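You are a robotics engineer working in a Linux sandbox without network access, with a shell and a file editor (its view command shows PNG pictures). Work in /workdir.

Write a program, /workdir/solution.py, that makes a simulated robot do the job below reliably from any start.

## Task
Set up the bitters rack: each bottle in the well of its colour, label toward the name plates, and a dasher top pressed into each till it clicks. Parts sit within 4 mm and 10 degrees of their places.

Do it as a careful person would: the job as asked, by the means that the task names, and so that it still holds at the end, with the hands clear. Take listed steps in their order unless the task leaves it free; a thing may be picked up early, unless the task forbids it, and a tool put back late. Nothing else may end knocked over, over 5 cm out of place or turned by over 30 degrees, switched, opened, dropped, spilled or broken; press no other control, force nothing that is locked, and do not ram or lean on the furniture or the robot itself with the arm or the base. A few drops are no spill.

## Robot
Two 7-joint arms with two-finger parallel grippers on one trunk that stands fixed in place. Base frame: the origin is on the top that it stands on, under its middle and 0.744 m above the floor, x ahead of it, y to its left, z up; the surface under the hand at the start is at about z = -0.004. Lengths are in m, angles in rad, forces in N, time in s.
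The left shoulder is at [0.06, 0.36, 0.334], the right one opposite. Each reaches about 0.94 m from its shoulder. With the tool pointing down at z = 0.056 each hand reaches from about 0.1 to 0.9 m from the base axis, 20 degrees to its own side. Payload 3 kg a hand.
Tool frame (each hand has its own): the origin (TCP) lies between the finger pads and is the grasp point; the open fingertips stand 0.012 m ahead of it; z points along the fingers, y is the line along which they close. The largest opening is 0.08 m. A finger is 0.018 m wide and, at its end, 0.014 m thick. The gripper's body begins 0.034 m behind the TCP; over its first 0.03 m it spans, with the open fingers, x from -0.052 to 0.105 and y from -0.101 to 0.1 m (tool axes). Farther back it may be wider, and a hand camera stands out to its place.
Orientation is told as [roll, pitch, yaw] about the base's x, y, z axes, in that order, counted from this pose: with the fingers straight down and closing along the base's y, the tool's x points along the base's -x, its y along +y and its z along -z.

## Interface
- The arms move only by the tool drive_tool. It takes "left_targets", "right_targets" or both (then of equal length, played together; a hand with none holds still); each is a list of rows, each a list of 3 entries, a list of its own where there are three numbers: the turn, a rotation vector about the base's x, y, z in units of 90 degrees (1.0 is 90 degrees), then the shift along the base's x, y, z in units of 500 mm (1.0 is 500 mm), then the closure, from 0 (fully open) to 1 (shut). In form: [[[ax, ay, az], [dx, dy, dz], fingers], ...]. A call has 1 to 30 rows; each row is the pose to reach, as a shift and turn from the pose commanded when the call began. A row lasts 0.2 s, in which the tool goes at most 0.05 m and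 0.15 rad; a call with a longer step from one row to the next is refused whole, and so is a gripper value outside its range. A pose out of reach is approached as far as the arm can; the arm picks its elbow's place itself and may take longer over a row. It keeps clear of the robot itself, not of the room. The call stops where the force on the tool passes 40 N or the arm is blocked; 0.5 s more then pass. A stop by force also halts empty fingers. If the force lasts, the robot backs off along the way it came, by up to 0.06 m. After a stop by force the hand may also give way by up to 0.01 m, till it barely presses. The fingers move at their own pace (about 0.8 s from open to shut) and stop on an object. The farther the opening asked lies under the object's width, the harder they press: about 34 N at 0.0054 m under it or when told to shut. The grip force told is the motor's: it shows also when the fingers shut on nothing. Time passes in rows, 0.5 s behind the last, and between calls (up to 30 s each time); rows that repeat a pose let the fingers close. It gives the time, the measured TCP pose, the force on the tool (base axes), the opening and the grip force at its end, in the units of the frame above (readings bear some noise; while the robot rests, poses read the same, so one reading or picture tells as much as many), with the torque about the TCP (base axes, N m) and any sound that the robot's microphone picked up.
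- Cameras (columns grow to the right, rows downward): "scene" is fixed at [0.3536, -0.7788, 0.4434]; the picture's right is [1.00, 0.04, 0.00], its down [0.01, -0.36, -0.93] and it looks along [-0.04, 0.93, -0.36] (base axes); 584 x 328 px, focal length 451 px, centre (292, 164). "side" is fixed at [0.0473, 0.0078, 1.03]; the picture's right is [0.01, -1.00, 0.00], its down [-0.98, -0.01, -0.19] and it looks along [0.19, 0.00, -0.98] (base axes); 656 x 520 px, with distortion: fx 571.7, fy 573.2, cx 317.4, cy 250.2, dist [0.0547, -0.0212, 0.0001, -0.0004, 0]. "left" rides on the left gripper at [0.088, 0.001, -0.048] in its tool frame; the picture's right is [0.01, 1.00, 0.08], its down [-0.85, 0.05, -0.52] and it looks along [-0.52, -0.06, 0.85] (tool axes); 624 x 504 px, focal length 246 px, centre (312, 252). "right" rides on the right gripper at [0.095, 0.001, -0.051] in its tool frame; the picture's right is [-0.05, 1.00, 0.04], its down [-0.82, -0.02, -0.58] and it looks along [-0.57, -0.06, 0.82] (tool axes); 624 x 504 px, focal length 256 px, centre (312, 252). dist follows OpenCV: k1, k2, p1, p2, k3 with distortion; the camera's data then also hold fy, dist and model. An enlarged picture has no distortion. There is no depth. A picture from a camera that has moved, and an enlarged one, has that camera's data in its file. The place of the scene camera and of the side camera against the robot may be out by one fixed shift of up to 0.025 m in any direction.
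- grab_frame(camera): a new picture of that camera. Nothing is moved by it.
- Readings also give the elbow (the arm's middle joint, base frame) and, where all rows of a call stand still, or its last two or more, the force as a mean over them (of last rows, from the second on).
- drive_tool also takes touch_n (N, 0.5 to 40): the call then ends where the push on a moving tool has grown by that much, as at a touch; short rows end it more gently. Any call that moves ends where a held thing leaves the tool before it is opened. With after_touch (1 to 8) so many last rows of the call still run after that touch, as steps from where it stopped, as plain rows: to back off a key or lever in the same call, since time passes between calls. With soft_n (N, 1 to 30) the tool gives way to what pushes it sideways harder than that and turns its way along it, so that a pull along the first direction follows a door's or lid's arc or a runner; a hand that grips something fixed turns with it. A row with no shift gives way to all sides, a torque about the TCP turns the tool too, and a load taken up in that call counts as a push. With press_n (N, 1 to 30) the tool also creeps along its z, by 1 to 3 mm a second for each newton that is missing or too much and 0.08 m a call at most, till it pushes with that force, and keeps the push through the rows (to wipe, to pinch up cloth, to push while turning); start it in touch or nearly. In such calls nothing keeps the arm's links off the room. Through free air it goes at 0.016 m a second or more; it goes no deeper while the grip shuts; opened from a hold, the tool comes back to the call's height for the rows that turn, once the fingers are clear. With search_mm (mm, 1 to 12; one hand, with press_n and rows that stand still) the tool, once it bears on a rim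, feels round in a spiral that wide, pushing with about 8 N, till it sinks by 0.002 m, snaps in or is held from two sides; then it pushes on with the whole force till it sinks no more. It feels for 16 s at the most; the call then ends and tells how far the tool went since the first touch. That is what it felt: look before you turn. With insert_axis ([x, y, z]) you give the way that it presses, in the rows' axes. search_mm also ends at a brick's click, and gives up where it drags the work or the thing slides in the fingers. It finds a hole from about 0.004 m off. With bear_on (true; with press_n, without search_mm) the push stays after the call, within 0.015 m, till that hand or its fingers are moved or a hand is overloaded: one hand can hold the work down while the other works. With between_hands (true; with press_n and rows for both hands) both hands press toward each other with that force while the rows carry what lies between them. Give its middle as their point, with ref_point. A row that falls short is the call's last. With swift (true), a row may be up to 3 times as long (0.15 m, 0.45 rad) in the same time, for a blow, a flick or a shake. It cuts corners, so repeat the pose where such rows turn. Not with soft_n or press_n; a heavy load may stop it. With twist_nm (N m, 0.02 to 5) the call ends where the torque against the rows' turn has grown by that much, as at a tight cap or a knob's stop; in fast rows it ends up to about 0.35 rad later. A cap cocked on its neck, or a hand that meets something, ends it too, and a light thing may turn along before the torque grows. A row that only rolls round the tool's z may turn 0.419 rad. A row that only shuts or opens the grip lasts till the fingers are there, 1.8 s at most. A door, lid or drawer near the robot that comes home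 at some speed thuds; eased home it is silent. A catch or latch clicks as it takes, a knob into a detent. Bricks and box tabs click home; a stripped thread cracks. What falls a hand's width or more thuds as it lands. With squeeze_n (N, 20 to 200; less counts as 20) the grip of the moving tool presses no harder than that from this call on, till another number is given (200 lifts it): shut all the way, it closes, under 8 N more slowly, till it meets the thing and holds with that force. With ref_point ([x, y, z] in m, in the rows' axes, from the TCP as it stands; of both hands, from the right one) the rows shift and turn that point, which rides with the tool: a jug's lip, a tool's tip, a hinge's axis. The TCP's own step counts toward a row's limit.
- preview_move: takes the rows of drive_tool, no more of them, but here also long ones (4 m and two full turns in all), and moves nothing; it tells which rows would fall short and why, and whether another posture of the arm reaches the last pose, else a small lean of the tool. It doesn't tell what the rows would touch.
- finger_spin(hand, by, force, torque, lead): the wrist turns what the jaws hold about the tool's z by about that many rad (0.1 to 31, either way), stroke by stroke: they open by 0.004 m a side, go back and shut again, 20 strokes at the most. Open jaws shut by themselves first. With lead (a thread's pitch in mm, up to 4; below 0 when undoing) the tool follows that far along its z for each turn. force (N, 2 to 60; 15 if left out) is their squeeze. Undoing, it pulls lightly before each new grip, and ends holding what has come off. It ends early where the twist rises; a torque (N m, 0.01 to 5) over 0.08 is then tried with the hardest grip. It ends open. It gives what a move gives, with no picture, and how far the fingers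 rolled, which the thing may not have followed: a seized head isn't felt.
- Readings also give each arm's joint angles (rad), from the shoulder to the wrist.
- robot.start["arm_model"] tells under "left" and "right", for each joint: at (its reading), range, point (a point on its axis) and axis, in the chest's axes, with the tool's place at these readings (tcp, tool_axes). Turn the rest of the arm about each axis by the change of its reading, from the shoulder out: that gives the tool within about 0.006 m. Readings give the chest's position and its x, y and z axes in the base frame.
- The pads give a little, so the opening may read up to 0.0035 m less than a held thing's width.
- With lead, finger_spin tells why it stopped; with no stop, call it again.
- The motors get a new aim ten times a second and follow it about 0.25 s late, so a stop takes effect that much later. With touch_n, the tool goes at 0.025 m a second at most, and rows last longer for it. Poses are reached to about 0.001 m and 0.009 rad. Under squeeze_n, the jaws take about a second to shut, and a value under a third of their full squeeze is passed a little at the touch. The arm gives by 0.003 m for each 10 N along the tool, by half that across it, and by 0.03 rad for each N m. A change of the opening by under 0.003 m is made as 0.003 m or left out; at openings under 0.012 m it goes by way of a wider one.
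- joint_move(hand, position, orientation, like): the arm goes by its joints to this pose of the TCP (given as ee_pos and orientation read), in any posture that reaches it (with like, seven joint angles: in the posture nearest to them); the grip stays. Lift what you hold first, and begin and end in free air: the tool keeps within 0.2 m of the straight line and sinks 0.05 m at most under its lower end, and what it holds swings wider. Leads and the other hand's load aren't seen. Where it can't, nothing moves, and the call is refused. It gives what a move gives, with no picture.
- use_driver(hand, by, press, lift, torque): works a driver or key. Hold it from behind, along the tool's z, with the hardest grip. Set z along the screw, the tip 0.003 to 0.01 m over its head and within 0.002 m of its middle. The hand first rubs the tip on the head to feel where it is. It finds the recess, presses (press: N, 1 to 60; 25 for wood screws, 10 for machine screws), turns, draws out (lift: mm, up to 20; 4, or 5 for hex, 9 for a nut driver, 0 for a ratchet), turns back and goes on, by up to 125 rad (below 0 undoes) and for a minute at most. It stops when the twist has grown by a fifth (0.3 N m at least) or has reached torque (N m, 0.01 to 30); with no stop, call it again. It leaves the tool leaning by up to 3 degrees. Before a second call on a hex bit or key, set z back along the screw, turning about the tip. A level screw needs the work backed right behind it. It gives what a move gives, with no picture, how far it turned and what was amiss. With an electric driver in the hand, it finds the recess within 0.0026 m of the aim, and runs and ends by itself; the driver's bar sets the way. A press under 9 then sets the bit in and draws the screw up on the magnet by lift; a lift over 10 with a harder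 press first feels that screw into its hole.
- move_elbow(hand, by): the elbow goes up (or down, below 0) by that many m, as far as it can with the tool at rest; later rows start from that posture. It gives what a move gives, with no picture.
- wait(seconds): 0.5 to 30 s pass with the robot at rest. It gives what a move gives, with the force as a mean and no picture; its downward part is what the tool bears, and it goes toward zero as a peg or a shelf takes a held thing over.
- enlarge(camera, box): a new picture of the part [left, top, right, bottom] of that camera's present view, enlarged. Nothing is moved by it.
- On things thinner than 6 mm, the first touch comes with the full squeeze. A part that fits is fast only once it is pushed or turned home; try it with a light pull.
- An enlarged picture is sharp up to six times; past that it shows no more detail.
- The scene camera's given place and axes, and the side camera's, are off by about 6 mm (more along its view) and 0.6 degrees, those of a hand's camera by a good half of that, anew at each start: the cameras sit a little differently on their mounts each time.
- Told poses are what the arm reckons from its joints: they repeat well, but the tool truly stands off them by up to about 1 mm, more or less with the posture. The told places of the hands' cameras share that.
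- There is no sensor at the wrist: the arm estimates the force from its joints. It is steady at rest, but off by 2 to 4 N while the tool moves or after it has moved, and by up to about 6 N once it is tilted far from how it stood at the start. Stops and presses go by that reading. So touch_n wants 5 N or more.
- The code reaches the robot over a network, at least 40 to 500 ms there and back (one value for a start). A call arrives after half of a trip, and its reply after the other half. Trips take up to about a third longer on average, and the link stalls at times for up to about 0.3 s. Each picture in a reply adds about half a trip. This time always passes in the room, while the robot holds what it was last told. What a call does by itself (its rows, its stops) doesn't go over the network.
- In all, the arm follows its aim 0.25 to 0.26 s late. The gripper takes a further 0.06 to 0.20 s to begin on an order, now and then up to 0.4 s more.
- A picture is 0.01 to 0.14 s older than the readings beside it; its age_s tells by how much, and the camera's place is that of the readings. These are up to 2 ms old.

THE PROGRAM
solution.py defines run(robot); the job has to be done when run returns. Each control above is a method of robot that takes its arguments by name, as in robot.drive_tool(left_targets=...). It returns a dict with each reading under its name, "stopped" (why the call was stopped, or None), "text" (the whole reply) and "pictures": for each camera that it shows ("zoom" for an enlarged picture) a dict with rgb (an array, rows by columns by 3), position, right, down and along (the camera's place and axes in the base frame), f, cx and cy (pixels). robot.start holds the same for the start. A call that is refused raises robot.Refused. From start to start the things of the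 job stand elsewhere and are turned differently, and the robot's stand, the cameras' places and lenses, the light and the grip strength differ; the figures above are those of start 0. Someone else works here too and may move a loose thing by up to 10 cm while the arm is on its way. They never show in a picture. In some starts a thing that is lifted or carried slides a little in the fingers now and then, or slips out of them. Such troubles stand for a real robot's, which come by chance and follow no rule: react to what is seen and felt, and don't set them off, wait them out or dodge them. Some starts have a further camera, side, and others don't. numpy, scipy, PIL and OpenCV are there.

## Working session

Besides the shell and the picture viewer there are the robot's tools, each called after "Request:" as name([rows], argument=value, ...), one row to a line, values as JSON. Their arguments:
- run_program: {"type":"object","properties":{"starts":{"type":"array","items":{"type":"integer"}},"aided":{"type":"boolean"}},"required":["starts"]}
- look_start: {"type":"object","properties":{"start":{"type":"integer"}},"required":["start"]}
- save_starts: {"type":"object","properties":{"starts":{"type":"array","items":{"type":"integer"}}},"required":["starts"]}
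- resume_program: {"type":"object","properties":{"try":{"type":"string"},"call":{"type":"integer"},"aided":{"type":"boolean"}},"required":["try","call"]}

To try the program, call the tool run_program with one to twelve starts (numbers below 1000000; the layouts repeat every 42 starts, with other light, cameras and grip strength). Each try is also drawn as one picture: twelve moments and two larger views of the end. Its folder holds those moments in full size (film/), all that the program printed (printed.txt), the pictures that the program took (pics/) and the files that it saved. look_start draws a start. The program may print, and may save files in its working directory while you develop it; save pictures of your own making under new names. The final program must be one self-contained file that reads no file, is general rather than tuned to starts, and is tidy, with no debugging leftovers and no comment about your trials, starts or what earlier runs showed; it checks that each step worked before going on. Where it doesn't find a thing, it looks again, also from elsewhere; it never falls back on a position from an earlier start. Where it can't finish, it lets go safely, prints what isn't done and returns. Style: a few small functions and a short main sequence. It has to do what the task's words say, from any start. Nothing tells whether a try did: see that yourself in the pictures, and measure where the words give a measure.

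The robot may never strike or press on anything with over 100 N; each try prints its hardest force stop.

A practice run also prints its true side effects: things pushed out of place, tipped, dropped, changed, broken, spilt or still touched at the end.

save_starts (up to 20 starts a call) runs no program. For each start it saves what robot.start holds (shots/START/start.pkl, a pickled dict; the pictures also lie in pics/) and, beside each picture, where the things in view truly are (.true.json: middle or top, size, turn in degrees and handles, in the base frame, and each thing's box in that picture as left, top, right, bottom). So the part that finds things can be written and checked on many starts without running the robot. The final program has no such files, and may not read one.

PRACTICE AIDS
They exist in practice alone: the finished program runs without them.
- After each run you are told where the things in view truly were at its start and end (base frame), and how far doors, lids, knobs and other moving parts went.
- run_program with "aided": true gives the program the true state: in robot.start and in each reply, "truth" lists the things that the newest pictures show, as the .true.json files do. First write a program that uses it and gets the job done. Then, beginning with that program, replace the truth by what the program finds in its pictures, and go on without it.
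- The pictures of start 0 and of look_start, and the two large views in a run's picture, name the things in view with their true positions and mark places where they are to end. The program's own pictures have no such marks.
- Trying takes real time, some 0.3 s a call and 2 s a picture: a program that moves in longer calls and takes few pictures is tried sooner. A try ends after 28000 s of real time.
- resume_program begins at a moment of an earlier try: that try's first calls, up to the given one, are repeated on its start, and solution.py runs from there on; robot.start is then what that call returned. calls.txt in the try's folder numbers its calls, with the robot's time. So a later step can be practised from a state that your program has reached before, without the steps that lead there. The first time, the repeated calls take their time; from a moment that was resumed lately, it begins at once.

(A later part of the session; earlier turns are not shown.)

```bash
cd /workdir/dev && cat p4_look.py p4_see.py | head -c 29500
```

```text
# ---------------------------------------------------------------- pictures

def tones(rgb):
    """Colours as a point in the colour wheel and the logarithm of their brightness."""
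    rgb = np.float32(rgb) + 8
    bright = rgb.max(axis=-1, keepdims=True)
    return np.concatenate([rgb / bright @ np.float32([[1, 0], [-0.5, 0.866], [-0.5, -0.866]]), np.log(bright)], -1)


def unlike(seen, colour, cast=0.0):
    """How far the tones are from the colour under that cast; it may be somewhat paler or deeper."""
    hue = tones(colour)[:2] + cast
    depth = np.clip(seen[..., :2] @ hue / (hue @ hue), 0.85, 1.3)
    return norm(seen[..., :2] - depth[..., None] * hue, axis=-1)


def cast_of(seen, colour):
    """The slight colour cast that best explains why the colour shows as these tones."""
    seen = seen[np.isfinite(seen[..., 0])]
    cast = np.median(seen - tones(colour), axis=0)[:2] if len(seen) else np.zeros(2)
    return cast / max(1, norm(cast) / 0.2)


class View:
    """A picture from a hand's camera."""

    def __init__(self, arm, picture):
        self.arm, self.told, self.rgb = arm, camera_pose(picture), picture["rgb"]
        self.focal, self.centre = picture["f"], np.array([picture["cx"], picture["cy"]]) - 0.5
        self.tones = tones(cv2.GaussianBlur(np.float32(self.rgb), (0, 0), 0.6))
        self.hand = arm.hand_thing()

    def local(self, points):
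        return carried(inv(self.told @ frame(*self.arm.mount_error)), points)

    def project(self, points):
        local = self.local(points)
        return self.centre + self.focal * local[..., :2] / np.maximum(local[..., 2:], 1e-3)

    def sample(self, pixels):
        """The tones at rows of pixels; not a number where they are hidden or outside the picture."""
        return cv2.remap(self.tones, np.float32(pixels), None, cv2.INTER_LINEAR, borderValue=(np.nan,) * 3)

    def hide(self, things, border=0.002):
        for thing in things:
            for part in thing.parts:
                points = thing.point(part.points + border * np.sign(part.points - part.points.mean(axis=0)))
                pixels = self.project(points[self.local(points)[:, 2] > 0.01])
                if len(pixels):
                    cv2.fillConvexPoly(self.tones, cv2.convexHull(np.int32(pixels.round())), (np.nan,) * 3)
        return self


def wide_view(arm):
    return View(arm, arm.robot.grab_frame(camera=arm.name)["pictures"][arm.name])


def close_view(arm, points, border=12):
    """An enlarged picture of the part of the view that holds the points."""
    lens, size = arm.lens, np.array(arm.lens["rgb"].shape[1::-1])
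    local = carried(inv(arm.pose @ arm.mount @ frame(*arm.mount_error)), points)
    pixels = [lens["cx"], lens["cy"]] + lens["f"] * local[:, :2] / np.maximum(local[:, 2:], 1e-3)
    half = size * np.clip(((np.ptp(pixels, axis=0) / 2 + border) / size).max(), 1 / 12, 0.49)
    middle = np.clip((pixels.min(axis=0) + pixels.max(axis=0)) / 2, half, size - half)
    box = np.r_[middle - half, middle + half].astype(int).tolist()
    return View(arm, arm.robot.enlarge(camera=arm.name, box=box)["pictures"]["zoom"])


def view_of(world, arm, thing):
    """A close view of the thing, with all that may stand in front of it hidden."""
    view = close_view(arm, thing.extent())
    eye = view.told[None, :3, 3]
    nearer = [other for other in world.things() if other.looks and other is not world.rack and other is not thing
              and (thing is world.rack or other.distance(eye) < thing.distance(eye))]
    return view.hide([view.hand] + [arm.load() if other is arm.held else other for other in nearer])


def aim_camera(world, arms, thing, target, eyes, costs, heading=None):
    """Takes a camera to the best of the eyes from which nothing hides the target; returns its arm."""
    sights = target + (eyes - target)[:, None] * np.linspace(0.1, 0.9, 20)[:, None]
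    opaque = [other for other in world.obstacles(but=thing) if other is not GUARD]
    costs = costs + np.minimum(4 * crowding(sights, 0.0, opaque, 0.015), 6) + 20 * np.maximum(0.16 - eyes[:, 0], 0)
    turns, choices = np.arange(0, 360, 30), []
    costs = costs[:, None] + (0 * turns if heading is None else 6 - 6 * np.cos(np.radians(turns - heading)))
    for arm in arms:
        goals = np.array([lookout(arm, eye, target, spin(UP, turn)[:3, 1]) for eye in eyes for turn in turns])
        totals, postures = reach(world, arm, goals, goals, costs.ravel(), world.obstacles(), room=0.03)
        choices.append((totals.min(), arm, postures[totals.argmin()]))
    cost, arm, posture = min(choices, key=lambda choice: choice[0])
    if np.isinf(cost):
        raise Setback(f"no camera gets near the {thing.name}")
    travel(world, arm, posture)
    return arm


def dome(target, distance, azimuths, leans):
    """Points at a distance above a target, at these azimuths and leans from the vertical, in degrees."""
    return np.array([target + distance * (spin(UP, azimuth) @ spin(Y, lean))[:3, 2]
                     for azimuth, lean in product(azimuths, leans)])


# ---------------------------------------------------------------- fitting outlines

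ON_TABLE = np.array([0.01, 0.01, 0, 0, 0, 0.5])
NUDGED = np.array([0.001, 0.001, 0, 0, 0, 0.005])
HELD = np.array([0.0012, 0.0006, 0.0012, 0.002, 0.003, 0.02])
SLIPPED = np.array([0.0015, 0.0006, 0.0015, 0.005, 0.05, 0.1])
SPANS = 0.014, 0.008, 0.005, 0.003, 0.002, 0.0012
CONVINCING = 0.3


def outline(view, thing, part):
    """Points spread evenly along the part's outline, in the thing's frame, and the outline's normals in the picture."""
    pixels, depths = view.project(thing.point(part.points)), abs(view.local(thing.point(part.points))[:, 2])
    corners = cv2.convexHull(np.float32(pixels), returnPoints=False)[:, 0]
    corners = np.r_[corners, corners[0]]
    lengths = np.r_[0, np.cumsum(norm(np.diff(pixels[corners], axis=0), axis=1) * depths[corners[1:]] / view.focal)]
    stations = np.arange(0, lengths[-1] - 1e-6, lengths[-1] ** 0.5 / 130)
    share, side = np.modf(np.interp(stations, lengths, range(len(lengths))))
    first, second = corners[side.astype(int)], corners[side.astype(int) + 1]
    normals = (pixels[second] - pixels[first]) @ [[0, -1], [1, 0]]
    points = part.points[first] + share[:, None] * (part.points[second] - part.points[first])
    return points, normals / norm(normals, axis=1, keepdims=True)


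def find_edges(view, thing, span):
    """The outline's points in sight, their normals, the pixels near them where the part ends, and how sharply."""
    found, kernel, across = [], np.sin(np.arange(-6, 7) * np.pi / 7) / 4.4, np.linspace(-1.3, 1.3, 53)[:, None]
    for look in thing.looks:
        sight = view.told[:3, 3] - thing.point(look.part.points.mean(axis=0))
        if not look.lowest <= np.degrees(np.arcsin(0.999 * sight @ thing.pose[:3, 2] / norm(sight))) <= look.highest:
            continue
        points, normals = outline(view, thing, look.part)
        reach_px = np.maximum(span * view.focal / view.local(thing.point(points))[:, 2:], 2.0)
        lines = view.project(thing.point(points))[:, None] + (reach_px * normals)[:, None] * across
        seen = view.sample(lines)
        stray = unlike(seen, look.colour, cast_of(seen[:, 10:20:3], look.colour))
        hue, light = ndimage.correlate1d([stray, seen[..., 2]], kernel)
        step = hue - look.shine * light + look.contrast * np.minimum(abs(light), 0.5)
        best = 6 + np.nan_to_num(step * np.hanning(73)[10:-10] ** 0.5)[:, 6:-6].argmax(axis=1)
        keep = np.flatnonzero(np.isfinite(step[:, 26]))
        found.append((points[keep], normals[keep], lines[keep, best[keep]], np.nan_to_num(step[keep, best[keep]])))
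    points, normals, pixels, steps = map(np.concatenate, zip(*found))
    return points, normals, pixels, np.clip((steps - 0.02) / 0.1, 0, 1)


def misses(view, thing, points, normals, pixels, _):
    """How far the outline's points are from their edges, in m."""
    places = thing.point(points)
    return ((view.project(places) - pixels) * normals).sum(axis=1) * view.local(places)[:, 2] / view.focal


def agreement(view, thing):
    """The share of the thing's outline that the picture bears out; not a number if too little is in sight."""
    edges = find_edges(view, thing, 0.0025)
    return np.mean(edges[3] / (1 + (misses(view, thing, *edges) / 0.0008) ** 2)) if len(edges[3]) > 25 else np.nan


def settle(views, thing, adjust, count, spans):
    """Finds the `count` numbers, each of about unit size, with which `adjust` lays the outline on the edges."""
    def residuals(trial):
        adjust(trial)
        off = np.concatenate([misses(view, thing, *found) for view, found in zip(views, edges)]) / (0.3 * span)
        return np.r_[np.concatenate([found[3] for found in edges]) * np.sign(off) * np.log1p(off ** 2) ** 0.5, trial]

    values = np.zeros(count)
    for span in spans:
        edges = [find_edges(view, thing, span) for view in views]
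        values = least_squares(residuals, values, method="lm", ftol=1e-3).x
        adjust(values)


def fit(views, thing, spread, axes, spans):
    """A copy of the thing, shifted and turned by about the spread in those axes to match the pictures."""
    def adjust(values):
        moved.pose = axes @ frame(*(values * spread).reshape(2, 3)) @ inv(axes) @ thing.pose

    moved = replace(thing)
    settle(views, moved, adjust, 6, spans)
    return moved


def locate(views, thing, poses=(), spread=ON_TABLE, axes=None):
    """Gives the thing the best pose that a fit from its own or one of the poses finds; returns how well that agrees."""
    fits = [fit(views, replace(thing, pose=pose), spread, frame(pose[:3, 3]) if axes is None else axes, SPANS[first:])
            for pose in (thing.pose, *poses) for first in (0, 2, 4)]
    scores = [[agreement(view, each) for view in views] for each in fits]
    aslant = np.array([0.3 < each.pose[2, 2] < 0.95 for each in fits])
    best = (np.nansum(scores, axis=1) - 0.1 * aslant).argmax()
    score = np.fmax.reduce(scores[best])
    if score > CONVINCING:
        thing.pose = fits[best].pose
    return score


def calibrate(world, views):
    """Finds how the cameras sit on their brackets, together with the rack's pose and size."""
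    def adjust(values):
        for arm, error in zip(world.arms, values[:12].reshape(2, 2, 3)):
            arm.mount_error = error * [[0.004], [0.006]]
        rack.pose, rack.size = start @ frame(values[12:15] * 0.01, UP * values[15] * 0.05), size + 0.04 * values[16]

    rack, start, size = world.rack, world.rack.pose, world.rack.size
    settle(views, rack, adjust, 17, (0.012, 0.009, 0.006, 0.004, 0.003, 0.003))
    rack.known = True


def label_ink(view, bottle):
    """For each of the bottle's four faces, the share of fine dark print; not a number if it is out of sight."""
    patch, shares = grid(np.arange(-24, 24) / 2000, [-0.0205], np.arange(78, 128) / 2000), []
    for turn in range(0, 360, 90):
        face = replace(bottle, pose=bottle.pose @ spin(UP, turn))
        bright = view.sample(view.project(face.point(patch)).reshape(48, -1, 2))[..., 2]
        paper = np.minimum(ndimage.grey_closing(bright, (1, 13)), ndimage.grey_closing(bright, (13, 1)))
        sight = view.told[:3, 3] - face.point(patch.mean(axis=0))
        faced = -face.pose[:3, 1] @ sight > 0.2 * norm(sight) and np.isfinite(bright).all()
        shares.append(np.mean(paper - bright > 0.06) if faced else np.nan)
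    return np.array(shares)


# ---------------------------------------------------------------- searching the table

# Where the left hand's camera looks from and at; the right one's are mirrored.
LOOKOUTS = (((0.2, 0.12, 0.42), (0.12, 0.08, 0)),
            ((0.44, 0.17, 0.46), (0.42, 0.18, 0)),
            ((0.36, 0.42, 0.52), (0.3, 0.3, 0)))
CELL = 0.004
CELLS = np.stack(np.meshgrid(np.arange(-0.2, 0.9, CELL), np.arange(-0.8, 0.8, CELL), 0, indexing="ij"), -1)[:, :, 0]
AHEAD = (abs(CELLS[..., :2] - [0.33, 0]) < [0.3, 0.55]).all(axis=2)


def balance(view):
    """Takes the light's colour and strength out of a wide view, going by the table, and hides the robot in it."""
    view.hide([view.hand, ROBOT])
    pixels = view.project(CELLS[AHEAD][::7])
    columns, rows = np.int32(pixels[np.isfinite(view.sample(pixels[None])[0, :, 0])]).T
    gain = np.divide(TABLE_TOP, np.median(view.rgb[rows, columns], axis=0))
    view.tones = tones(cv2.GaussianBlur(view.rgb * gain, (0, 0), 0.6))
    return view.hide([view.hand, ROBOT])


def likeness(seen, colour, tolerance=0.14):
    """From 1 where the tones are those of the colour, in light or shade, down to 0."""
    shade = np.maximum(abs(seen[..., 2] - tones(colour)[2]) - 0.35, 0)
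    return np.nan_to_num(np.exp(-(unlike(seen, colour) / tolerance) ** 2 - (shade / 0.35) ** 2))


def evidence(world, views, height, *colours):
    """For each cell, the views that show one of the colours at that height, less those that show bare table there."""
    total = 0
    for view in views:
        seen = view.sample(view.project(CELLS + UP * (world.height + height * world.size)))
        bare = likeness(seen, TABLE_TOP, 0.1)
        total += np.max([likeness(seen, colour) for colour in colours], axis=0) - 0.7 * bare if colours else bare
    return total


def best_match(world, clues, turns=(0,), allowed=True):
    """The score and pose on the table that best lay each clue's points (x, y) on its map."""
    best, allowed = (-np.inf, None), allowed & (AHEAD if world.table_pose is None else world.on_table(CELLS, 0.02))
    for turn in turns:
        score = 0
        for chart, points in clues:
            shifts = np.int32((points * world.size @ spin(UP, turn)[:2, :2].T / CELL).round())
            score = score + sum(np.roll(chart, -shift, (0, 1)) for shift in shifts) / len(shifts)
        cell = np.unravel_index(np.where(allowed, score, -np.inf).argmax(), allowed.shape)
        if score[cell] > best[0]:
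            best = score[cell], frame(CELLS[cell] + UP * world.height) @ spin(UP, turn)
    return best


def match_flavours(samples, colours):
    """The flavour whose colour each sample of tones has, with none given twice."""
    matches = [[likeness(seen, colour, 0.25).sum() for colour in colours.values()] for seen in samples]
    _, order = linear_sum_assignment(np.reshape(matches, (len(samples), len(colours))), maximize=True)
    return [list(colours)[k] for k in order]


def tones_at(views, points):
    return np.array([view.sample(view.project(points)[None]) for view in views])


def explained(views, thing):
    """Hides a thing that has been found, so that it is not taken for another."""
    for view in views:
        view.hide([thing], 0.005)
    return thing


def find_table(world, views):
    def rim(half):
        return np.r_[grid(np.linspace(-0.75, 0.75, 7), (-1, 1)), grid((-1, 1), np.linspace(-0.95, 0.95, 12))] * half

    bare = np.minimum(evidence(world, views, 0), 1)
    return best_match(world, [(bare, rim(TABLE_HALF - 0.012)), (-bare, rim(TABLE_HALF + 0.012))], range(-20, 21))[1]


def find_rack(world, views):
    """The rack, and the flavours of its name plates from end to end."""
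    plates = np.array([part.points.mean(axis=0) + grid((-0.018, 0, 0.018), (-0.006, 0.006), [0]) for part in PLATES])
    clues = [(evidence(world, views, 0.038, *INKS.values()), plates.reshape(-1, 3)[:, :2]),
             (evidence(world, views, 0.038, DARK_WOOD), grid(np.linspace(-0.165, 0.165, 10), (-0.012, 0.04)))]
    score, pose = best_match(world, clues, range(0, 360, 3))
    if score < 1.5:
        raise Setback("the rack is not in sight")
    flavours = match_flavours([tones_at(views, plate) for plate in carried(pose, plates * world.size)], INKS)
    looks = [Look(part, INKS[flavour], shine=0.9) for part, flavour in zip(PLATES, flavours)]
    return Thing("rack", RACK, pose, world.size, looks=looks), flavours


def find_leaflet(world, views):
    """The leaflet. The hands come close to it only after other attempts have failed."""
    across = np.linspace(-0.2, 0.2, 9)
    clues = [(evidence(world, views, height, PAPER), grid(across, [height * 0.625])) for height in (0.007, 0.12, 0.25)]
    clues += [(evidence(world, views, 0), grid(across, [-0.01])),
              (evidence(world, views, 0.03), grid((-0.235, 0.235), [0.02]))]
    clues = [(np.arcsinh(2 * chart), points) for chart, points in clues]
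    _, pose = best_match(world, clues, range(-140, -39, 2), CELLS[..., 0] > 0.42)
    return Thing("leaflet", LEAFLET, pose, 1.03, 0.012 if world.setbacks < 3 else 0.0)


def find_block(world, views):
    along, bare, options = np.linspace(-0.097, 0.097, 12), evidence(world, views, 0), []
    for shape, height, half in ((BLOCK, 0.016, 0.015), (BLOCK_ON_EDGE, 0.042, 0.004)):
        clues = [(evidence(world, views, height, PALE_WOOD), grid(along, (-half, half))),
                 (0.3 * bare, grid(along[::2], (-0.05, 0.05)))]
        options.append((*best_match(world, clues, range(0, 180, 3)), shape))
    _, pose, shape = max(options, key=lambda option: option[0])
    return Thing("block", shape, pose, world.size, 0.005)


def bottle_poses(world, views, liquids):
    """Poses that the plainest bottle may have, the likeliest first: standing, or lying on a face or an edge."""
    charts = [evidence(world, views, height, *np.multiply(liquids, light))
              for height, light in ((0.025, 0.75), (0.05, 0.85), (0.072, 1))]
    core, inner = grid((-0.012, 0, 0.012), (-0.012, 0, 0.012)), world.on_table(CELLS, 0.06)
    standing, foot = best_match(world, [(chart / 3, core) for chart in charts], allowed=inner)
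    fallen, middle = best_match(world, [(charts[0] / 1.2, core * [2.2, 1])], range(0, 180, 10), inner)
    if max(standing, fallen) < 0.7:
        return []
    poses = [foot @ spin(UP, turn) for turn in (0, 30, 60)]
    poses += [middle @ spin(UP, turn) @ lying(np.array([-0.036, 0, height]) * world.size, 0) @ spin(UP, roll)
              for turn in (-20, 20, 160, 200, 180, 0) for height, roll in ((0.02, 0), (0.0253, 45))]
    poses = poses if standing > fallen else poses[::-1]
    return [pose for pose in poses if norm((pose - poses[0])[:2] @ [0, 0, 0.036, 1]) < 0.05]


def find_bottles(world, views):
    """The bottles that are not racked yet, by flavour. One that is nowhere on the table may be in its well."""
    liquids, found, samples = {flavour: LIQUIDS[flavour] for flavour in world.unracked}, [], []
    while len(found) < len(liquids) and (poses := bottle_poses(world, views, list(liquids.values()))):
        bottle = Thing("bottle", BOTTLE, poses[0], world.size)
        samples.append(tones_at(views, bottle.point(grid((-0.01, 0, 0.01), (-0.01, 0, 0.01), (0.025, 0.045, 0.065)))))
        explained(views, bottle)
        found.append(poses)
    poses = {flavour: [world.well(flavour)] for flavour in liquids} | dict(zip(match_flavours(samples, liquids), found))
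    return {flavour: replace(bottle_at(flavour, pose, world.size), margin=0.012, guesses=others)
            for flavour, (pose, *others) in poses.items()}


def find_tops(world, views):
    """Small brass things with no brass around them. A top rests on its collar, on its cork or on both."""
    ring = 0.03 * np.array([spin(UP, turn)[:2, 0] for turn in range(0, 360, 45)])
    brass = evidence(world, views, COLLAR_RADIUS, BRASS)
    clues = [(brass, grid((-0.004, 0, 0.004), (-0.004, 0, 0.004))), (-2 * np.maximum(brass, 0), ring)]
    tops, allowed = [], True
    while len(tops) < 8:
        score, pose = best_match(world, clues, allowed=allowed)
        if score < 0.4:
            break
        poses = [lying(pose[:3, 3] + UP * height * world.size, heading) @ spin(Y, lift)
                 for height, lift in ((COLLAR_RADIUS, 0), (0.013, 28)) for heading in np.arange(8) * np.pi / 4]
        tops.append(replace(top_at(poses[0], world.size), guesses=poses + [raised(pose, SPOUT_TIP * world.size)]))
        allowed &= norm(CELLS - pose[:3, 3], axis=2) > 0.028
    return tops


def chart_table(world, views):
    """Finds all things roughly in the wide views."""
    views = [balance(view) for view in views]
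    if not world.rack:
        world.table_pose = find_table(world, views)
    rack, flavours = find_rack(world, views)
    if not world.rack or not world.rack.same_place(rack):
        world.rack, world.flavours = rack, flavours
    world.follow_rack()
    for thing in (world.rack, *world.tops.values(), *map(world.bottles.get, world.racked)):
        explained(views, thing)
    world.fixtures = [explained(views, find_leaflet(world, views)), explained(views, find_block(world, views)),
                      walls_at(world.table_pose)]
    world.bottles.update(find_bottles(world, views))
    world.loose_tops = find_tops(world, views)


def survey(world):
    """Looks over the whole table with both hands; after each setback, from elsewhere."""
    views = []
    for arm, (eye, target) in product(world.arms, np.array(LOOKOUTS)):
        eyes = eye + RNG.uniform(-1, 1, (6, 3)) * np.minimum(0.04 * world.setbacks, [0.14, 0.14, 0.04])
        goals = np.array([lookout(arm, each * [1, arm.side, 1], target * [1, arm.side, 1], Y) for each in eyes])
        travel(world, arm, best_posture(world, [arm], goals, goals)[1])
        views.append(wide_view(arm))
    chart_table(world, views)
    if not world.arms[0].mount_error.any():
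        widen_rests(world)
        close = [rack_view(world, arm, *angles) for arm in world.arms[::-1] for angles in RACK_ANGLES]
        wide = [balance(view) for view in views]
        calibrate(world, [view.hide(world.bottles.values(), 0.008) for view in close + wide])
        chart_table(world, views)


# ---------------------------------------------------------------- looking closely

RACK_ANGLES = (180, 5, 0), (90, 33, 80), (-90, 33, -80), (180, 42, -150)


def rack_view(world, arm, azimuth, lean, heading):
    """A view of the name plates from about that side, with the camera turned about so."""
    target, swerves = world.rack.point([0, -0.02, 0.038]), np.array([-50, -25, 0, 25, 50])
    eyes = dome(target, 0.29, arm.side * azimuth + swerves, [lean, lean / 2])
    costs = grid(abs(swerves) / 40, [0, 1.5]).sum(axis=1)
    aim_camera(world, [arm], world.rack, target, eyes, costs, arm.side * heading)
    return view_of(world, arm, world.rack)


def look_at(world, thing, lean, costs=0.0):
    """A view of the thing from the best of twelve sides."""
    eyes = dome(thing.middle, 0.27, range(0, 360, 30), [lean, lean / 2 + 12])
    costs = np.repeat(costs + RNG.uniform(0, 1, 12), 2) + [0, 1.5] * 12
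    return view_of(world, aim_camera(world, world.arms, thing, thing.middle, eyes, costs), thing)


def examine(world, thing, costs=0.0):
    """Measures a thing from close by, in doubt from two sides; returns the view. What is not there is forgotten."""
    views, supposed = [], thing.parts is TOP and thing.guesses
    enough = 0.5 if supposed else 0.4
    for lean, proof in ((42, enough), (25, enough)) if thing.upright else ((5, 0.7), (35, enough)):
        views.append(look_at(world, thing, lean, costs))
        if locate(views, thing, thing.guesses, NUDGED if thing in world.tops.values() else ON_TABLE) > proof:
            thing.known, thing.guesses, thing.margin = True, (), Thing.margin
            return views[-1]
    world.forget(thing)
    if not supposed:
        raise Setback(f"the {thing.name} is not where it seemed to be")


def find_label(world, bottle, weights=(1, 1, 1, 1)):
    """Looks at the bottle's faces till its label is seen, and turns its pose to match; tells whether it was."""
    sides, weights = dome(0, 1, range(0, 360, 30), [90]), np.array(weights, float)
    for _ in range(np.count_nonzero(weights) + 1):
        faces = np.array([-(bottle.pose @ spin(UP, turn))[:3, 1] for turn in range(0, 360, 90)])
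        gains = 20 * np.clip(sides @ faces.T - 0.35, 0, 0.35) @ weights
        inks = label_ink(examine(world, bottle, -gains * bottle.known), bottle)
        if not bottle.upright:
            break
        if np.nan_to_num(inks).max() > 0.1:
            bottle.pose = bottle.pose @ spin(UP, 90 * np.nanargmax(inks))
            return True
        weights[np.isfinite(inks)] = 0
    return False


def recheck(world, arm, thing):
    """Measures the thing from where the hand is, if it can be seen from there. What lies may have rolled."""
    if locate([view_of(world, arm, thing)], thing, spread=NUDGED if thing.upright else ON_TABLE) <= CONVINCING:
        thing.known = False
        raise Setback(f"the {thing.name} is not where it was")


def check_hold(arm, others=()):
    """Measures how the upright held thing sits in the fingers; returns the view, which shows the other points too."""
    firm, slipped, across = arm.load(), arm.load(), arm.pose[:3, 1]
    view = close_view(arm, np.vstack([firm.extent(), *others]))
    view.hide([view.hand] * (firm.parts is BOTTLE), 0)
    axes = pose_with(arm.pose[:3, 3], np.cross(across, firm.pose[:3, 2]), across, firm.pose[:3, 2])
    slips = [axes @ spin(axis, turn) @ inv(axes) @ firm.pose for axis in (Y, UP) for turn in (-11, 11)]
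    scores = np.array([locate([view], firm, (), HELD, axes), locate([view], slipped, slips, SLIPPED, axes)])
    # A lean hardly shows from overhead, so there it takes better proof.
    overhead = (view.told - arm.pose)[2, 3] > 0.82 * norm(arm.mount[:3, 3])
    scores[1] -= 0.23 if overhead and slipped.pose[2, 2] < np.cos(0.055) else 0.11
    if not scores.max() > CONVINCING:
        raise Setback(f"the {firm.name} is askew in the fingers")
    arm.held.pose = inv(arm.pose) @ (firm, slipped)[scores.argmax()].pose
    return view
```

Request:
run_program(starts=[122,132,133], aided=true)

```text
start 122: the program ran to its end; ended at 1071 s after 580 calls; force stops 0; side effects: none; picture: runs/031_start122/film.png
truly, at the start (base frame, m): bitters rack middle [0.402, 0.071, 0.017], turned 95.0 degrees; orange bitters bottle middle [0.251, 0.351, 0.051], turned -40.0 degrees; celery bitters bottle middle [0.135, -0.043, 0.051], turned 3.0 degrees; cherry bitters bottle middle [0.361, -0.283, 0.051], turned 12.0 degrees; lemon bitters bottle middle [0.046, 0.147, 0.051], turned 120.0 degrees; lavender bitters bottle middle [0.017, -0.102, 0.051], turned 40.0 degrees; dasher top middle [0.214, 0.263, 0.009], turned -69.0 degrees; dasher top middle [0.121, 0.054, 0.009], turned 132.0 degrees; dasher top middle [0.264, 0.164, 0.009], turned -176.0 degrees; dasher top middle [0.239, 0.09, 0.009], turned 136.0 degrees; dasher top middle [0.146, -0.159, 0.009], turned 99.0 degrees; leaflet middle [0.622, 0.038, 0.136], turned -87.0 degrees
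truly, at the end (base frame, m): bitters rack middle [0.402, 0.071, 0.017], turned 95.0 degrees; orange bitters bottle middle [0.402, -0.073, 0.065], turned 95.0 degrees; celery bitters bottle middle [0.395, -0.001, 0.065], turned 95.0 degrees; cherry bitters bottle middle [0.388, 0.069, 0.065], turned 95.0 degrees; lemon bitters bottle middle [0.38, 0.141, 0.065], turned 95.0 degrees; lavender bitters bottle middle [0.375, 0.212, 0.065], turned 95.0 degrees; dasher top middle [0.395, -0.001, 0.127], turned -34.0 degrees; dasher top middle [0.38, 0.141, 0.127], turned 136.0 degrees; dasher top middle [0.402, -0.073, 0.127], turned -162.0 degrees; dasher top middle [0.375, 0.212, 0.127], turned 65.0 degrees; dasher top middle [0.388, 0.069, 0.127], turned -33.0 degrees
[341] Setback: the top left the fingers.
[391] Setback: the top left the fingers.
[486] Setback: the top left the fingers.
[577] real 936 cpu 188

start 132: the program ran to its end; ended at 1528 s after 814 calls; force stops 0; side effects: none; picture: runs/031_start132/film.png
truly, at the start (base frame, m): bitters rack middle [0.413, 0.03, 0.016], turned -95.0 degrees; orange bitters bottle middle [0.411, -0.343, 0.048], turned 103.0 degrees; celery bitters bottle middle [0.099, 0.157, 0.048], turned -172.0 degrees; cherry bitters bottle middle [0.166, -0.197, 0.048], turned -176.0 degrees; lemon bitters bottle middle [0.315, 0.246, 0.048], turned 146.0 degrees; lavender bitters bottle middle [0.239, 0.341, 0.048], turned -78.0 degrees; dasher top middle [0.153, 0.22, 0.008], turned -167.0 degrees; dasher top middle [0.533, -0.2, 0.008], turned -72.0 degrees; dasher top middle [0.263, 0.041, 0.008], turned 72.0 degrees; dasher top middle [0.293, -0.076, 0.008], turned -61.0 degrees; dasher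 top middle [0.422, -0.223, 0.008], turned -114.0 degrees; leaflet middle [0.639, 0.024, 0.12], turned -74.0 degrees; dasher block middle [0.262, -0.123, 0.005], turned -74.0 degrees
truly, at the end (base frame, m): bitters rack middle [0.413, 0.03, 0.016], turned -95.0 degrees; orange bitters bottle middle [0.437, 0.163, 0.061], turned -94.0 degrees; celery bitters bottle middle [0.431, 0.096, 0.061], turned -90.0 degrees; cherry bitters bottle middle [0.425, 0.028, 0.061], turned -95.0 degrees; lemon bitters bottle middle [0.42, -0.038, 0.061], turned -95.0 degrees; lavender bitters bottle middle [0.415, -0.105, 0.061], turned -95.0 degrees; dasher top middle [0.431, 0.096, 0.12], turned 55.0 degrees; dasher top middle [0.42, -0.038, 0.12], turned -121.0 degrees; dasher top middle [0.437, 0.163, 0.12], turned 69.0 degrees; dasher top middle [0.368, -0.305, 0.016], turned 140.0 degrees; dasher top middle [0.425, 0.028, 0.119], turned -53.0 degrees
[265] Setback: the top is not where it was.
[419] Setback: the top left the fingers.
[510] Setback: the top left the fingers.
[545] Setback: the lavender bottle is not where it was.
[587] Setback: the lavender bottle is not where it was.
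[632] Setback: the lavender bottle is not where it was.
[675] Setback: the lavender bottle is not where it was.
[716] Setback: the lavender bottle is not where it was.
[759] Setback: the lavender bottle is not where it was.
[803] Setback: the lavender bottle is not where it was.
[814] Not done: the orange bottle has no top clicked in.
[814] Not done: the celery bottle has no top clicked in.
[814] Not done: the lemon bottle has no top clicked in.
[814] Not done: the lavender bottle has no top clicked in.
[814] real 1266 cpu 286

start 133: the program ran to its end; ended at 1577 s after 842 calls; force stops 0; side effects: none; picture: runs/031_start133/film.png
truly, at the start (base frame, m): bitters rack middle [0.439, 0.148, 0.014], turned 83.0 degrees; orange bitters bottle middle [0.358, -0.154, 0.047], turned 161.0 degrees; celery bitters bottle middle [0.302, 0.396, 0.047], turned -2.0 degrees; cherry bitters bottle middle [0.351, 0.303, 0.047], turned -130.0 degrees; lemon bitters bottle middle [0.265, 0.032, 0.047], turned -5.0 degrees; lavender bitters bottle middle [0.139, -0.09, 0.047], turned 25.0 degrees; dasher top middle [0.176, 0.081, 0.005], turned 163.0 degrees; dasher top middle [0.119, 0.156, 0.005], turned -169.0 degrees; dasher top middle [0.347, 0.117, 0.005], turned 32.0 degrees; dasher top middle [0.413, -0.234, 0.005], turned 65.0 degrees; dasher top middle [0.343, -0.037, 0.005], turned 105.0 degrees; leaflet middle [0.629, -0.031, 0.136], turned -90.0 degrees; dasher block middle [0.228, -0.114, 0.003], turned -88.0 degrees
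truly, at the end (base frame, m): bitters rack middle [0.439, 0.148, 0.014], turned 83.0 degrees; orange bitters bottle middle [0.409, 0.01, 0.06], turned 83.0 degrees; celery bitters bottle middle [0.418, 0.08, 0.06], turned 83.0 degrees; cherry bitters bottle middle [0.427, 0.149, 0.06], turned 83.0 degrees; lemon bitters bottle middle [0.435, 0.218, 0.06], turned 83.0 degrees; lavender bitters bottle middle [0.442, 0.288, 0.06], turned 84.0 degrees; dasher top middle [0.442, 0.288, 0.121], turned -136.0 degrees; dasher top middle [0.418, 0.08, 0.121], turned -65.0 degrees; dasher top middle [0.263, -0.059, 0.005], turned 10.0 degrees; dasher top middle [0.427, 0.149, 0.121], turned -45.0 degrees; dasher top middle [0.409, 0.01, 0.121], turned -109.0 degrees
[271] Setback: the left arm fell short of its goal.
[317] Setback: the top left the fingers.
[515] Setback: the top left the fingers.
[550] Setback: the top left the fingers.
[584] Setback: the top left the fingers.
[697] Setback: no further top is in sight and within reach.
[716] Setback: no further top is in sight and within reach.
[736] Setback: no further top is in sight and within reach.
[756] Setback: no further top is in sight and within reach.
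[775] Setback: no further top is in sight and within reach.
[795] Setback: no further top is in sight and within reach.
[815] Setback: no further top is in sight and within reach.
[838] Setback: no further top is in sight and within reach.
[841] Not done: the lemon bottle has no top clicked in.
[841] real 1393 cpu 419
```

```bash
cd /workdir/dev; cat ev.sh; sh ev.sh 31 132 505 680
```

```text
awk -F'[][]' -v a=$3 -v b=$4 '$2>=a && $2<=b' /workdir/runs/0$1_start$2/events.txt | grep -v "${5:-chart_table\|locate top top}" | cut -c1-210
[510] ! drive_tool right stopped in row 4 (right hand): the held thing left the tool; the commanded pose is now the {'heard': 'thud'}
[510] Setback: the top left the fingers.
[530] plan top [ 0.367 -0.308  0.016] right [-0.6   0.55  0.68  2.32 -0.26  1.2   0.33]
[534] locate re_top top 0.73 [0.4 0.1 0. ] [ 0.  0. -0.]
[538] fetch top r c4.9 w19.8 tilt 45
[545] locate held_ top 0.70 [-0.2  0.7  0.9] [ 0.   0.  -0.2]
[545] locate held_ top 0.72 [-0.2  0.8  0.8] [  0.3   0.8 -11. ]
[545] locate held_ lavender bottle 0.10 [0. 0. 0.] [0. 0. 0.]
[545] Setback: the lavender bottle is not where it was.
[570] locate bottle lavender bottle 0.61 [ 2.3 -0.4  0. ] [0.  0.  0.7]
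[573] plan top [ 0.367 -0.307  0.016] right [-0.61  0.56  0.69  2.32 -0.26  1.2   0.34]
[576] locate re_top top 0.75 [ 0.7 -0.1  0. ] [ 0.  0. -0.]
[580] fetch top r c4.7 w19.8 tilt 45
[587] locate held_ top 0.69 [-0.4  0.   0.3] [-0.   0.   0.1]
[587] locate held_ top 0.74 [-0.4 -0.   0.5] [-5.7 -7.1 -1.5]
[587] locate held_ lavender bottle 0.25 [0. 0. 0.] [0. 0. 0.]
[587] Setback: the lavender bottle is not where it was.
[615] locate bottle lavender bottle 0.67 [-0.4 -0.5  0. ] [ 0.   0.  -0.1]
[618] plan top [ 0.367 -0.307  0.016] right [-0.62  0.56  0.69  2.32 -0.26  1.2   0.34]
[621] locate re_top top 0.75 [ 0.3 -0.2  0. ] [ 0.  0. -0.]
[625] fetch top r c4.6 w19.9 tilt 45
[632] locate held_ top 0.70 [0.2 0.9 1.4] [0. 0. 0.]
[632] locate held_ top 0.75 [0.6 0.7 0.2] [ 0.  -0.2  8.2]
[632] locate held_ lavender bottle 0.16 [0. 0. 0.] [0. 0. 0.]
[632] Setback: the lavender bottle is not where it was.
[659] locate bottle lavender bottle 0.66 [ 0.6 -1.   0. ] [0.  0.  0.2]
[661] plan top [ 0.368 -0.307  0.016] right [-0.65  0.57  0.72  2.31 -0.28  1.21  0.36]
[665] locate re_top top 0.75 [0.1 0.3 0. ] [ 0.  0. -0.]
[669] fetch top r c4.7 w19.9 tilt 45
[675] locate held_ top 0.66 [0.7 1.1 0.9] [-0.   0.  -0.1]
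[675] locate held_ top 0.72 [0.9 1.  0.8] [-6.4 -7.7 -4.9]
[675] locate held_ lavender bottle 0.20 [0. 0. 0.] [0. 0. 0.]
[675] Setback: the lavender bottle is not where it was.
```

```bash
cd /workdir/dev && sh ev.sh 31 133 495 740 | cut -c1-170
```

```text
[502] lower [-0.2, 0.1, -0.1]
[507] plan top [ 0.404 -0.391  0.005] right [-0.51  0.37  0.08  2.5   0.77  0.94  0.29]
[511] locate re_top top 0.77 [-1.6 -0.4  0. ] [-0.  -0.  -0.1]
[515] ! drive_tool right stopped in row 4 (right hand): the held thing left the tool; the commanded pose is now the {}
[515] Setback: the top left the fingers.
[535] plan top [ 0.41  -0.434  0.005] right [ 0.25  0.57 -0.75  2.38  1.01  1.27  0.08]
[539] locate re_top top 0.78 [-1.  -0.8  0. ] [-0.   0.  -0.2]
[543] fetch top r c7.0 w20.9 tilt 45
[550] ! drive_tool right stopped in row 4 (right hand): the held thing left the tool; the commanded pose is now the {'heard': 'thud'}
[550] Setback: the top left the fingers.
[571] plan top [ 0.608 -0.538  0.005] right [-0.26  0.71  0.16  1.81 -0.8   1.09 -0.6 ]
[576] locate re_top top 0.79 [0.8 0.1 0. ] [ 0.  -0.  -0.1]
[580] fetch top r c9.6 w20.8 tilt 37
[584] ! drive_tool right stopped in row 19 (right hand): the held thing left the tool; the commanded pose is now th {'heard': 'thud'}
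[584] Setback: the top left the fingers.
[604] plan top [ 0.272 -0.152  0.005] left [ 1.14  0.5   0.03  2.19 -0.04  0.45 -1.82]
[611] locate re_top top 0.72 [-0.5 -0.1  0. ] [-0.   0.   1.2]
[615] fetch top l c19.1 w37.7 tilt 0
[627] lower [-0.0, -0.4, -0.2]
[634] plan top [ 0.371 -0.24   0.005] right [ 0.56  0.41 -0.51  2.51  0.97  1.09  0.14]
[638] locate re_top top 0.77 [-0.8 -0.8  0. ] [ 0. -0.  0.]
[642] fetch top r c7.0 w20.9 tilt 45
[657] locate held_ top 0.72 [0.4 0.6 0.1] [ 0.  -0.  -0.2]
[657] locate held_ top 0.76 [0.4 0.5 0.3] [5.4 2.7 0.8]
[657] locate held_ lavender bottle 0.80 [ 0.2  0.1 -0. ] [ 0. -0.  0.]
[659] lower [0.5, 0.2, -0.2]
[662] locate put_top top 0.78 [ 0.7 -0.3  0. ] [0. 0. 0.]
[667] locate press_top top 0.72 [-0.1  0.1  0. ] [ 0.  0. -0.]
[669] ! drive_tool right  {'heard': 'snap'}
[671] locate press_top top 0.71 [ 1.  -0.2  0. ] [ 0.  0. -0.]
[671] press_top orange
[675] locate press_top top 0.78 [1.1 1.  0. ] [ 0.  0. -0.]
[677] ! drive_tool right  {'heard': 'snap'}
[679] locate press_top top 0.83 [ 0.6 -0.1  0. ] [ 0.  0. -0.]
[679] press_top celery
[683] locate press_top top 0.72 [1.3 0.8 0. ] [ 0.  0. -0.]
[685] ! drive_tool right  {'heard': 'snap'}
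[687] locate press_top top 0.75 [ 0.7 -0.2  0. ] [ 0.  0. -0.]
[687] press_top cherry
[693] locate press_top top 0.73 [-1.4 -1.   0. ] [0. 0. 0.]
[695] ! drive_tool left  {'heard': 'snap'}
[697] locate press_top top 0.72 [-0.2 -0.9  0. ] [ 0.  0. -0.]
[697] press_top lavender
[697] Setback: no further top is in sight and within reach.
[716] Setback: no further top is in sight and within reach.
[736] Setback: no further top is in sight and within reach.
```

```bash
cd /workdir/dev && cat pic.py; python3 pic.py 3 520 31/132:545,587,632,570,615 31/133:657; grep -n "held_ .* bottle" /workdir/runs/031_start132/events.txt | cut -c1-120
```

```text
from lib import *
# pic.py cols w run:call,call ... (draws the logged fits)
ims=[];lab=[]
for a in sys.argv[3:]:
    r,c=a.split(':'); r=r.split('/'); w,L=calibrated(f'/workdir/runs/{int(r[0]):03d}_start{r[1]}')
    for l in L:
        if str(l['call']) in c.split(','):
            T=[replace(w.rack,pose=P) if n=='rack' else top_at(P,w.size) if n=='top' else bottle_at(n.split()[0],P,w.size) for n,_,P,_ in l['fits']]
            ims.append(draw(mkview(w,l),T,False)); lab.append(f"{r[1]}:{l['call']} {l['tag']} "+' '.join('%.2f'%f[3] for f in l['fits']))
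W=int(sys.argv[2]); save('a.jpg',sheet(ims,int(sys.argv[1]),W,W*504//624,lab))
14:[91] locate held_ orange bottle 0.66 [ 0.2  0.3 -0.4] [-0.  -0.2 -0.9]
15:[91] locate held_ orange bottle 0.68 [ 0.7  0.2 -0.3] [-0.1 -0.8 -1.3]
25:[125] locate held_ celery bottle 0.55 [-0.4 -0.  -0.4] [-0.1  0.1  0.2]
26:[125] locate held_ celery bottle 0.61 [ 0.   1.  -2.5] [0.3 0.1 2.6]
35:[158] locate held_ cherry bottle 0.59 [-0.6  1.2  0.9] [-0.1 -0.2  0.1]
36:[158] locate held_ cherry bottle 0.65 [ 1.  -0.5  1.1] [-1.6 -1.6  1.1]
44:[187] locate held_ lemon bottle 0.65 [ 0.  -0.4  0.1] [0.1 0.  0.5]
45:[187] locate held_ lemon bottle 0.64 [-0.  -0.3  0.2] [0.2 0.  0.6]
54:[220] locate held_ lavender bottle 0.54 [-0.6  0.4  0.2] [0.  0.1 0.1]
55:[220] locate held_ lavender bottle 0.64 [ 5.  -0.3  1.7] [-0.3 -4.2 -0.5]
65:[254] locate held_ cherry bottle 0.66 [-0.3 -0.5 -0.9] [ 0. -0.  0.]
82:[323] locate held_ orange bottle 0.73 [ 1.  -0.  -0.2] [-0. -0.  0.]
95:[373] locate held_ lemon bottle 0.71 [-0.7 -0.6 -0.5] [ 0. -0.  0.]
117:[469] locate held_ celery bottle 0.79 [ 0.4 -0.7  0.6] [0. 0. 0.]
132:[545] locate held_ lavender bottle 0.10 [0. 0. 0.] [0. 0. 0.]
142:[587] locate held_ lavender bottle 0.25 [0. 0. 0.] [0. 0. 0.]
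152:[632] locate held_ lavender bottle 0.16 [0. 0. 0.] [0. 0. 0.]
162:[675] locate held_ lavender bottle 0.20 [0. 0. 0.] [0. 0. 0.]
172:[716] locate held_ lavender bottle 0.16 [0. 0. 0.] [0. 0. 0.]
182:[759] locate held_ lavender bottle 0.16 [0. 0. 0.] [0. 0. 0.]
192:[803] locate held_ lavender bottle 0.22 [0. 0. 0.] [0. 0. 0.]
```

View /workdir/view/a.jpg

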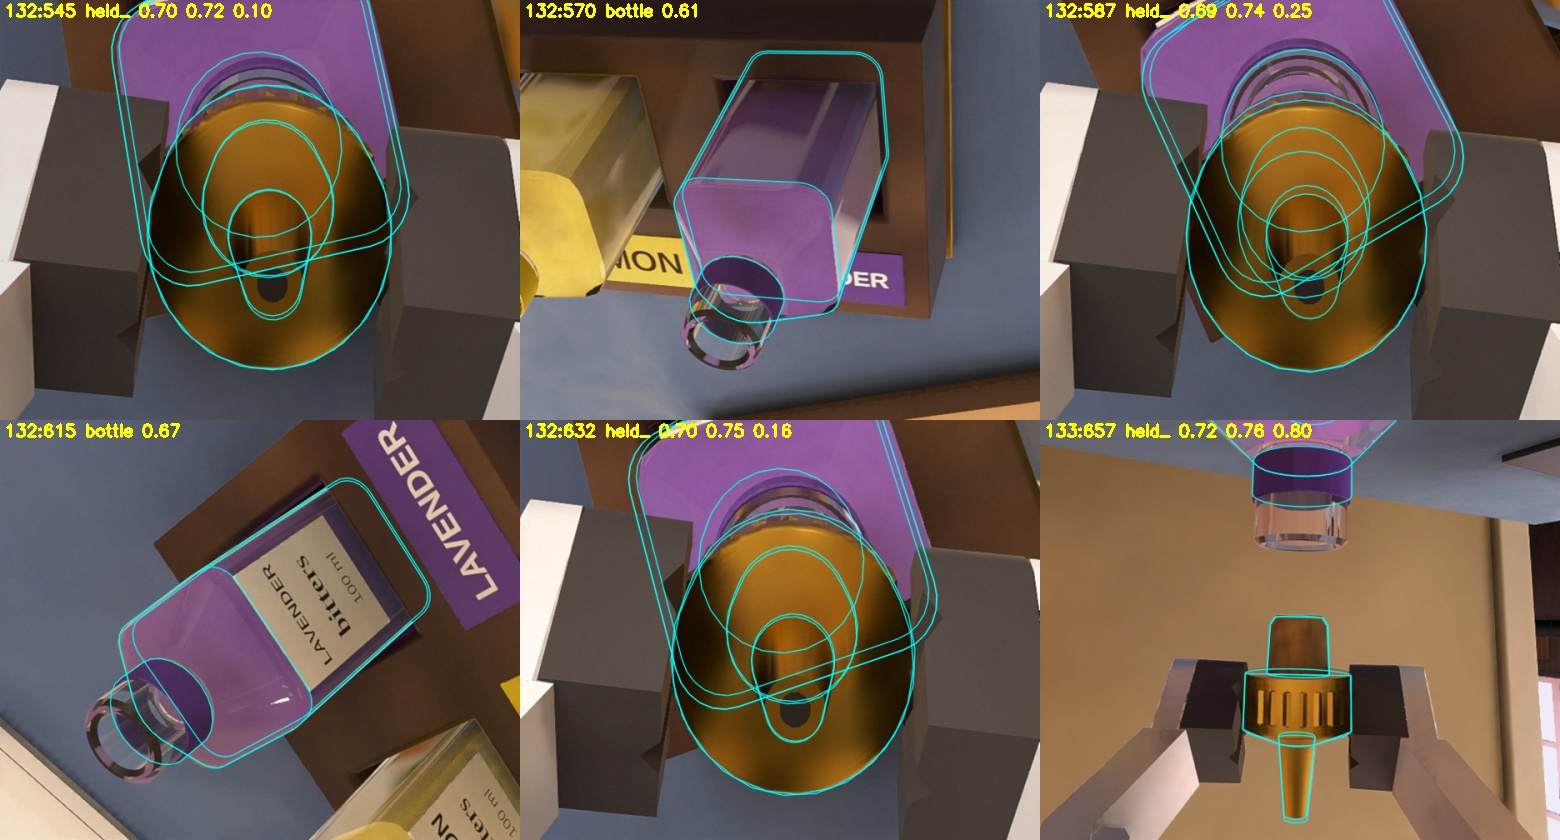

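```bash
cd /workdir/dev && sh ev.sh 31 133 697 760 zzz | cut -c1-170; sh ev.sh 31 133 262 345 zzz | cut -c1-170; python3 pic.py 3 520 31/133:716,736,756,713,710,703,707; ls /workdir/runs/031_start133/film
```

```text
[697] locate press_top top 0.72 [-0.2 -0.9  0. ] [ 0.  0. -0.]
[697] press_top lavender
[697] Setback: no further top is in sight and within reach.
[714] chart_table [5.6, 9.7, 6.6, 5.9, 3.4, 0.2] tops 1
[716] locate top top 0.75 [-5.3 -2.8  0. ] [ -0.    0.  -80.4]
[716] Setback: no further top is in sight and within reach.
[734] chart_table [5.8, 10.0, 6.5, 5.9, 4.0, 0.2] tops 1
[736] locate top top 0.73 [-5.4 -3.1  0. ] [ -0.    0.  -80.4]
[736] Setback: no further top is in sight and within reach.
[754] chart_table [5.6, 9.6, 6.4, 5.7, 3.8, 0.1] tops 1
[756] locate top top 0.74 [-5.7  2.3  0. ] [ -0.    0.  -80.3]
[756] Setback: no further top is in sight and within reach.
[263] locate put_top top 0.76 [ 0.9 -0.6  0. ] [0. 0. 0.]
[263] plan top [0.119 0.156 0.005] left [ 0.38  0.25  1.23  2.99 -1.34  0.89 -0.02]
[269] REFUSED joint_move it found no way there; nothing moved [ 0.38  0.25  1.23  2.99 -1.34  0.89 -0.02] [-0.01, -0.028, 0.583, 2.693, -0.737, 1.379, -0.023]
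[271] ! drive_tool left stopped in row 21 (left hand): the arm was blocked (arm near the robot's body); the comman {}
[271] glide off 0.71 0.036 [ 0.38  0.25  1.23  2.99 -1.34  0.89 -0.02] [ 1.05  0.09  0.53  2.97 -1.17  0.79 -0.08]
[271] Setback: the left arm fell short of its goal.
[290] chart_table [5.6, 9.5, 6.9, 6.0, 5.7, 5.6, 5.5, 4.5, 0.1] tops 4
[292] locate top top 0.80 [-0.8  6.1  0. ] [  0.    0.  105.3]
[294] locate top top 0.81 [-0.5  0.8  0. ] [ -0.    0.  163.5]
[299] locate top top 0.78 [3.1 0.8 0. ] [ 0. -0. 32.]
[302] locate top top 0.78 [-5.1 -0.2  0. ] [   0.     0.  -169.1]
[302] plan top [0.175 0.081 0.005] right [ 0.06  0.7   0.95  2.48 -0.37  0.4  -1.57]
[309] locate re_top top 0.66 [0.1 1.  0. ] [-0.   0.   0.3]
[313] fetch top r c12.8 w20.8 tilt 25
[317] ! drive_tool right stopped in row 8 (right hand): the held thing left the tool; the commanded pose is now the {'heard': 'thud'}
[317] Setback: the top left the fingers.
[335] chart_table [6.1, 9.3, 6.7, 5.8, 5.6, 5.5, 4.3, 3.7, 0.1] tops 4
[337] locate top top 0.74 [-0.  -4.6  0. ] [ -0.   -0.  -98.3]
[342] locate top top 0.79 [7.2 4.7 0. ] [ 0.  0. 32.]
[345] locate top top 0.76 [-9.2 -4.1  0. ] [  -0.     0.  -169.2]
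00_0s.png
01_44s.png
02_103s.png
03_157s.png
04_223s.png
05_353s.png
06_494s.png
07_788s.png
08_948s.png
09_1112s.png
10_1372s.png
11_1577s.png
```

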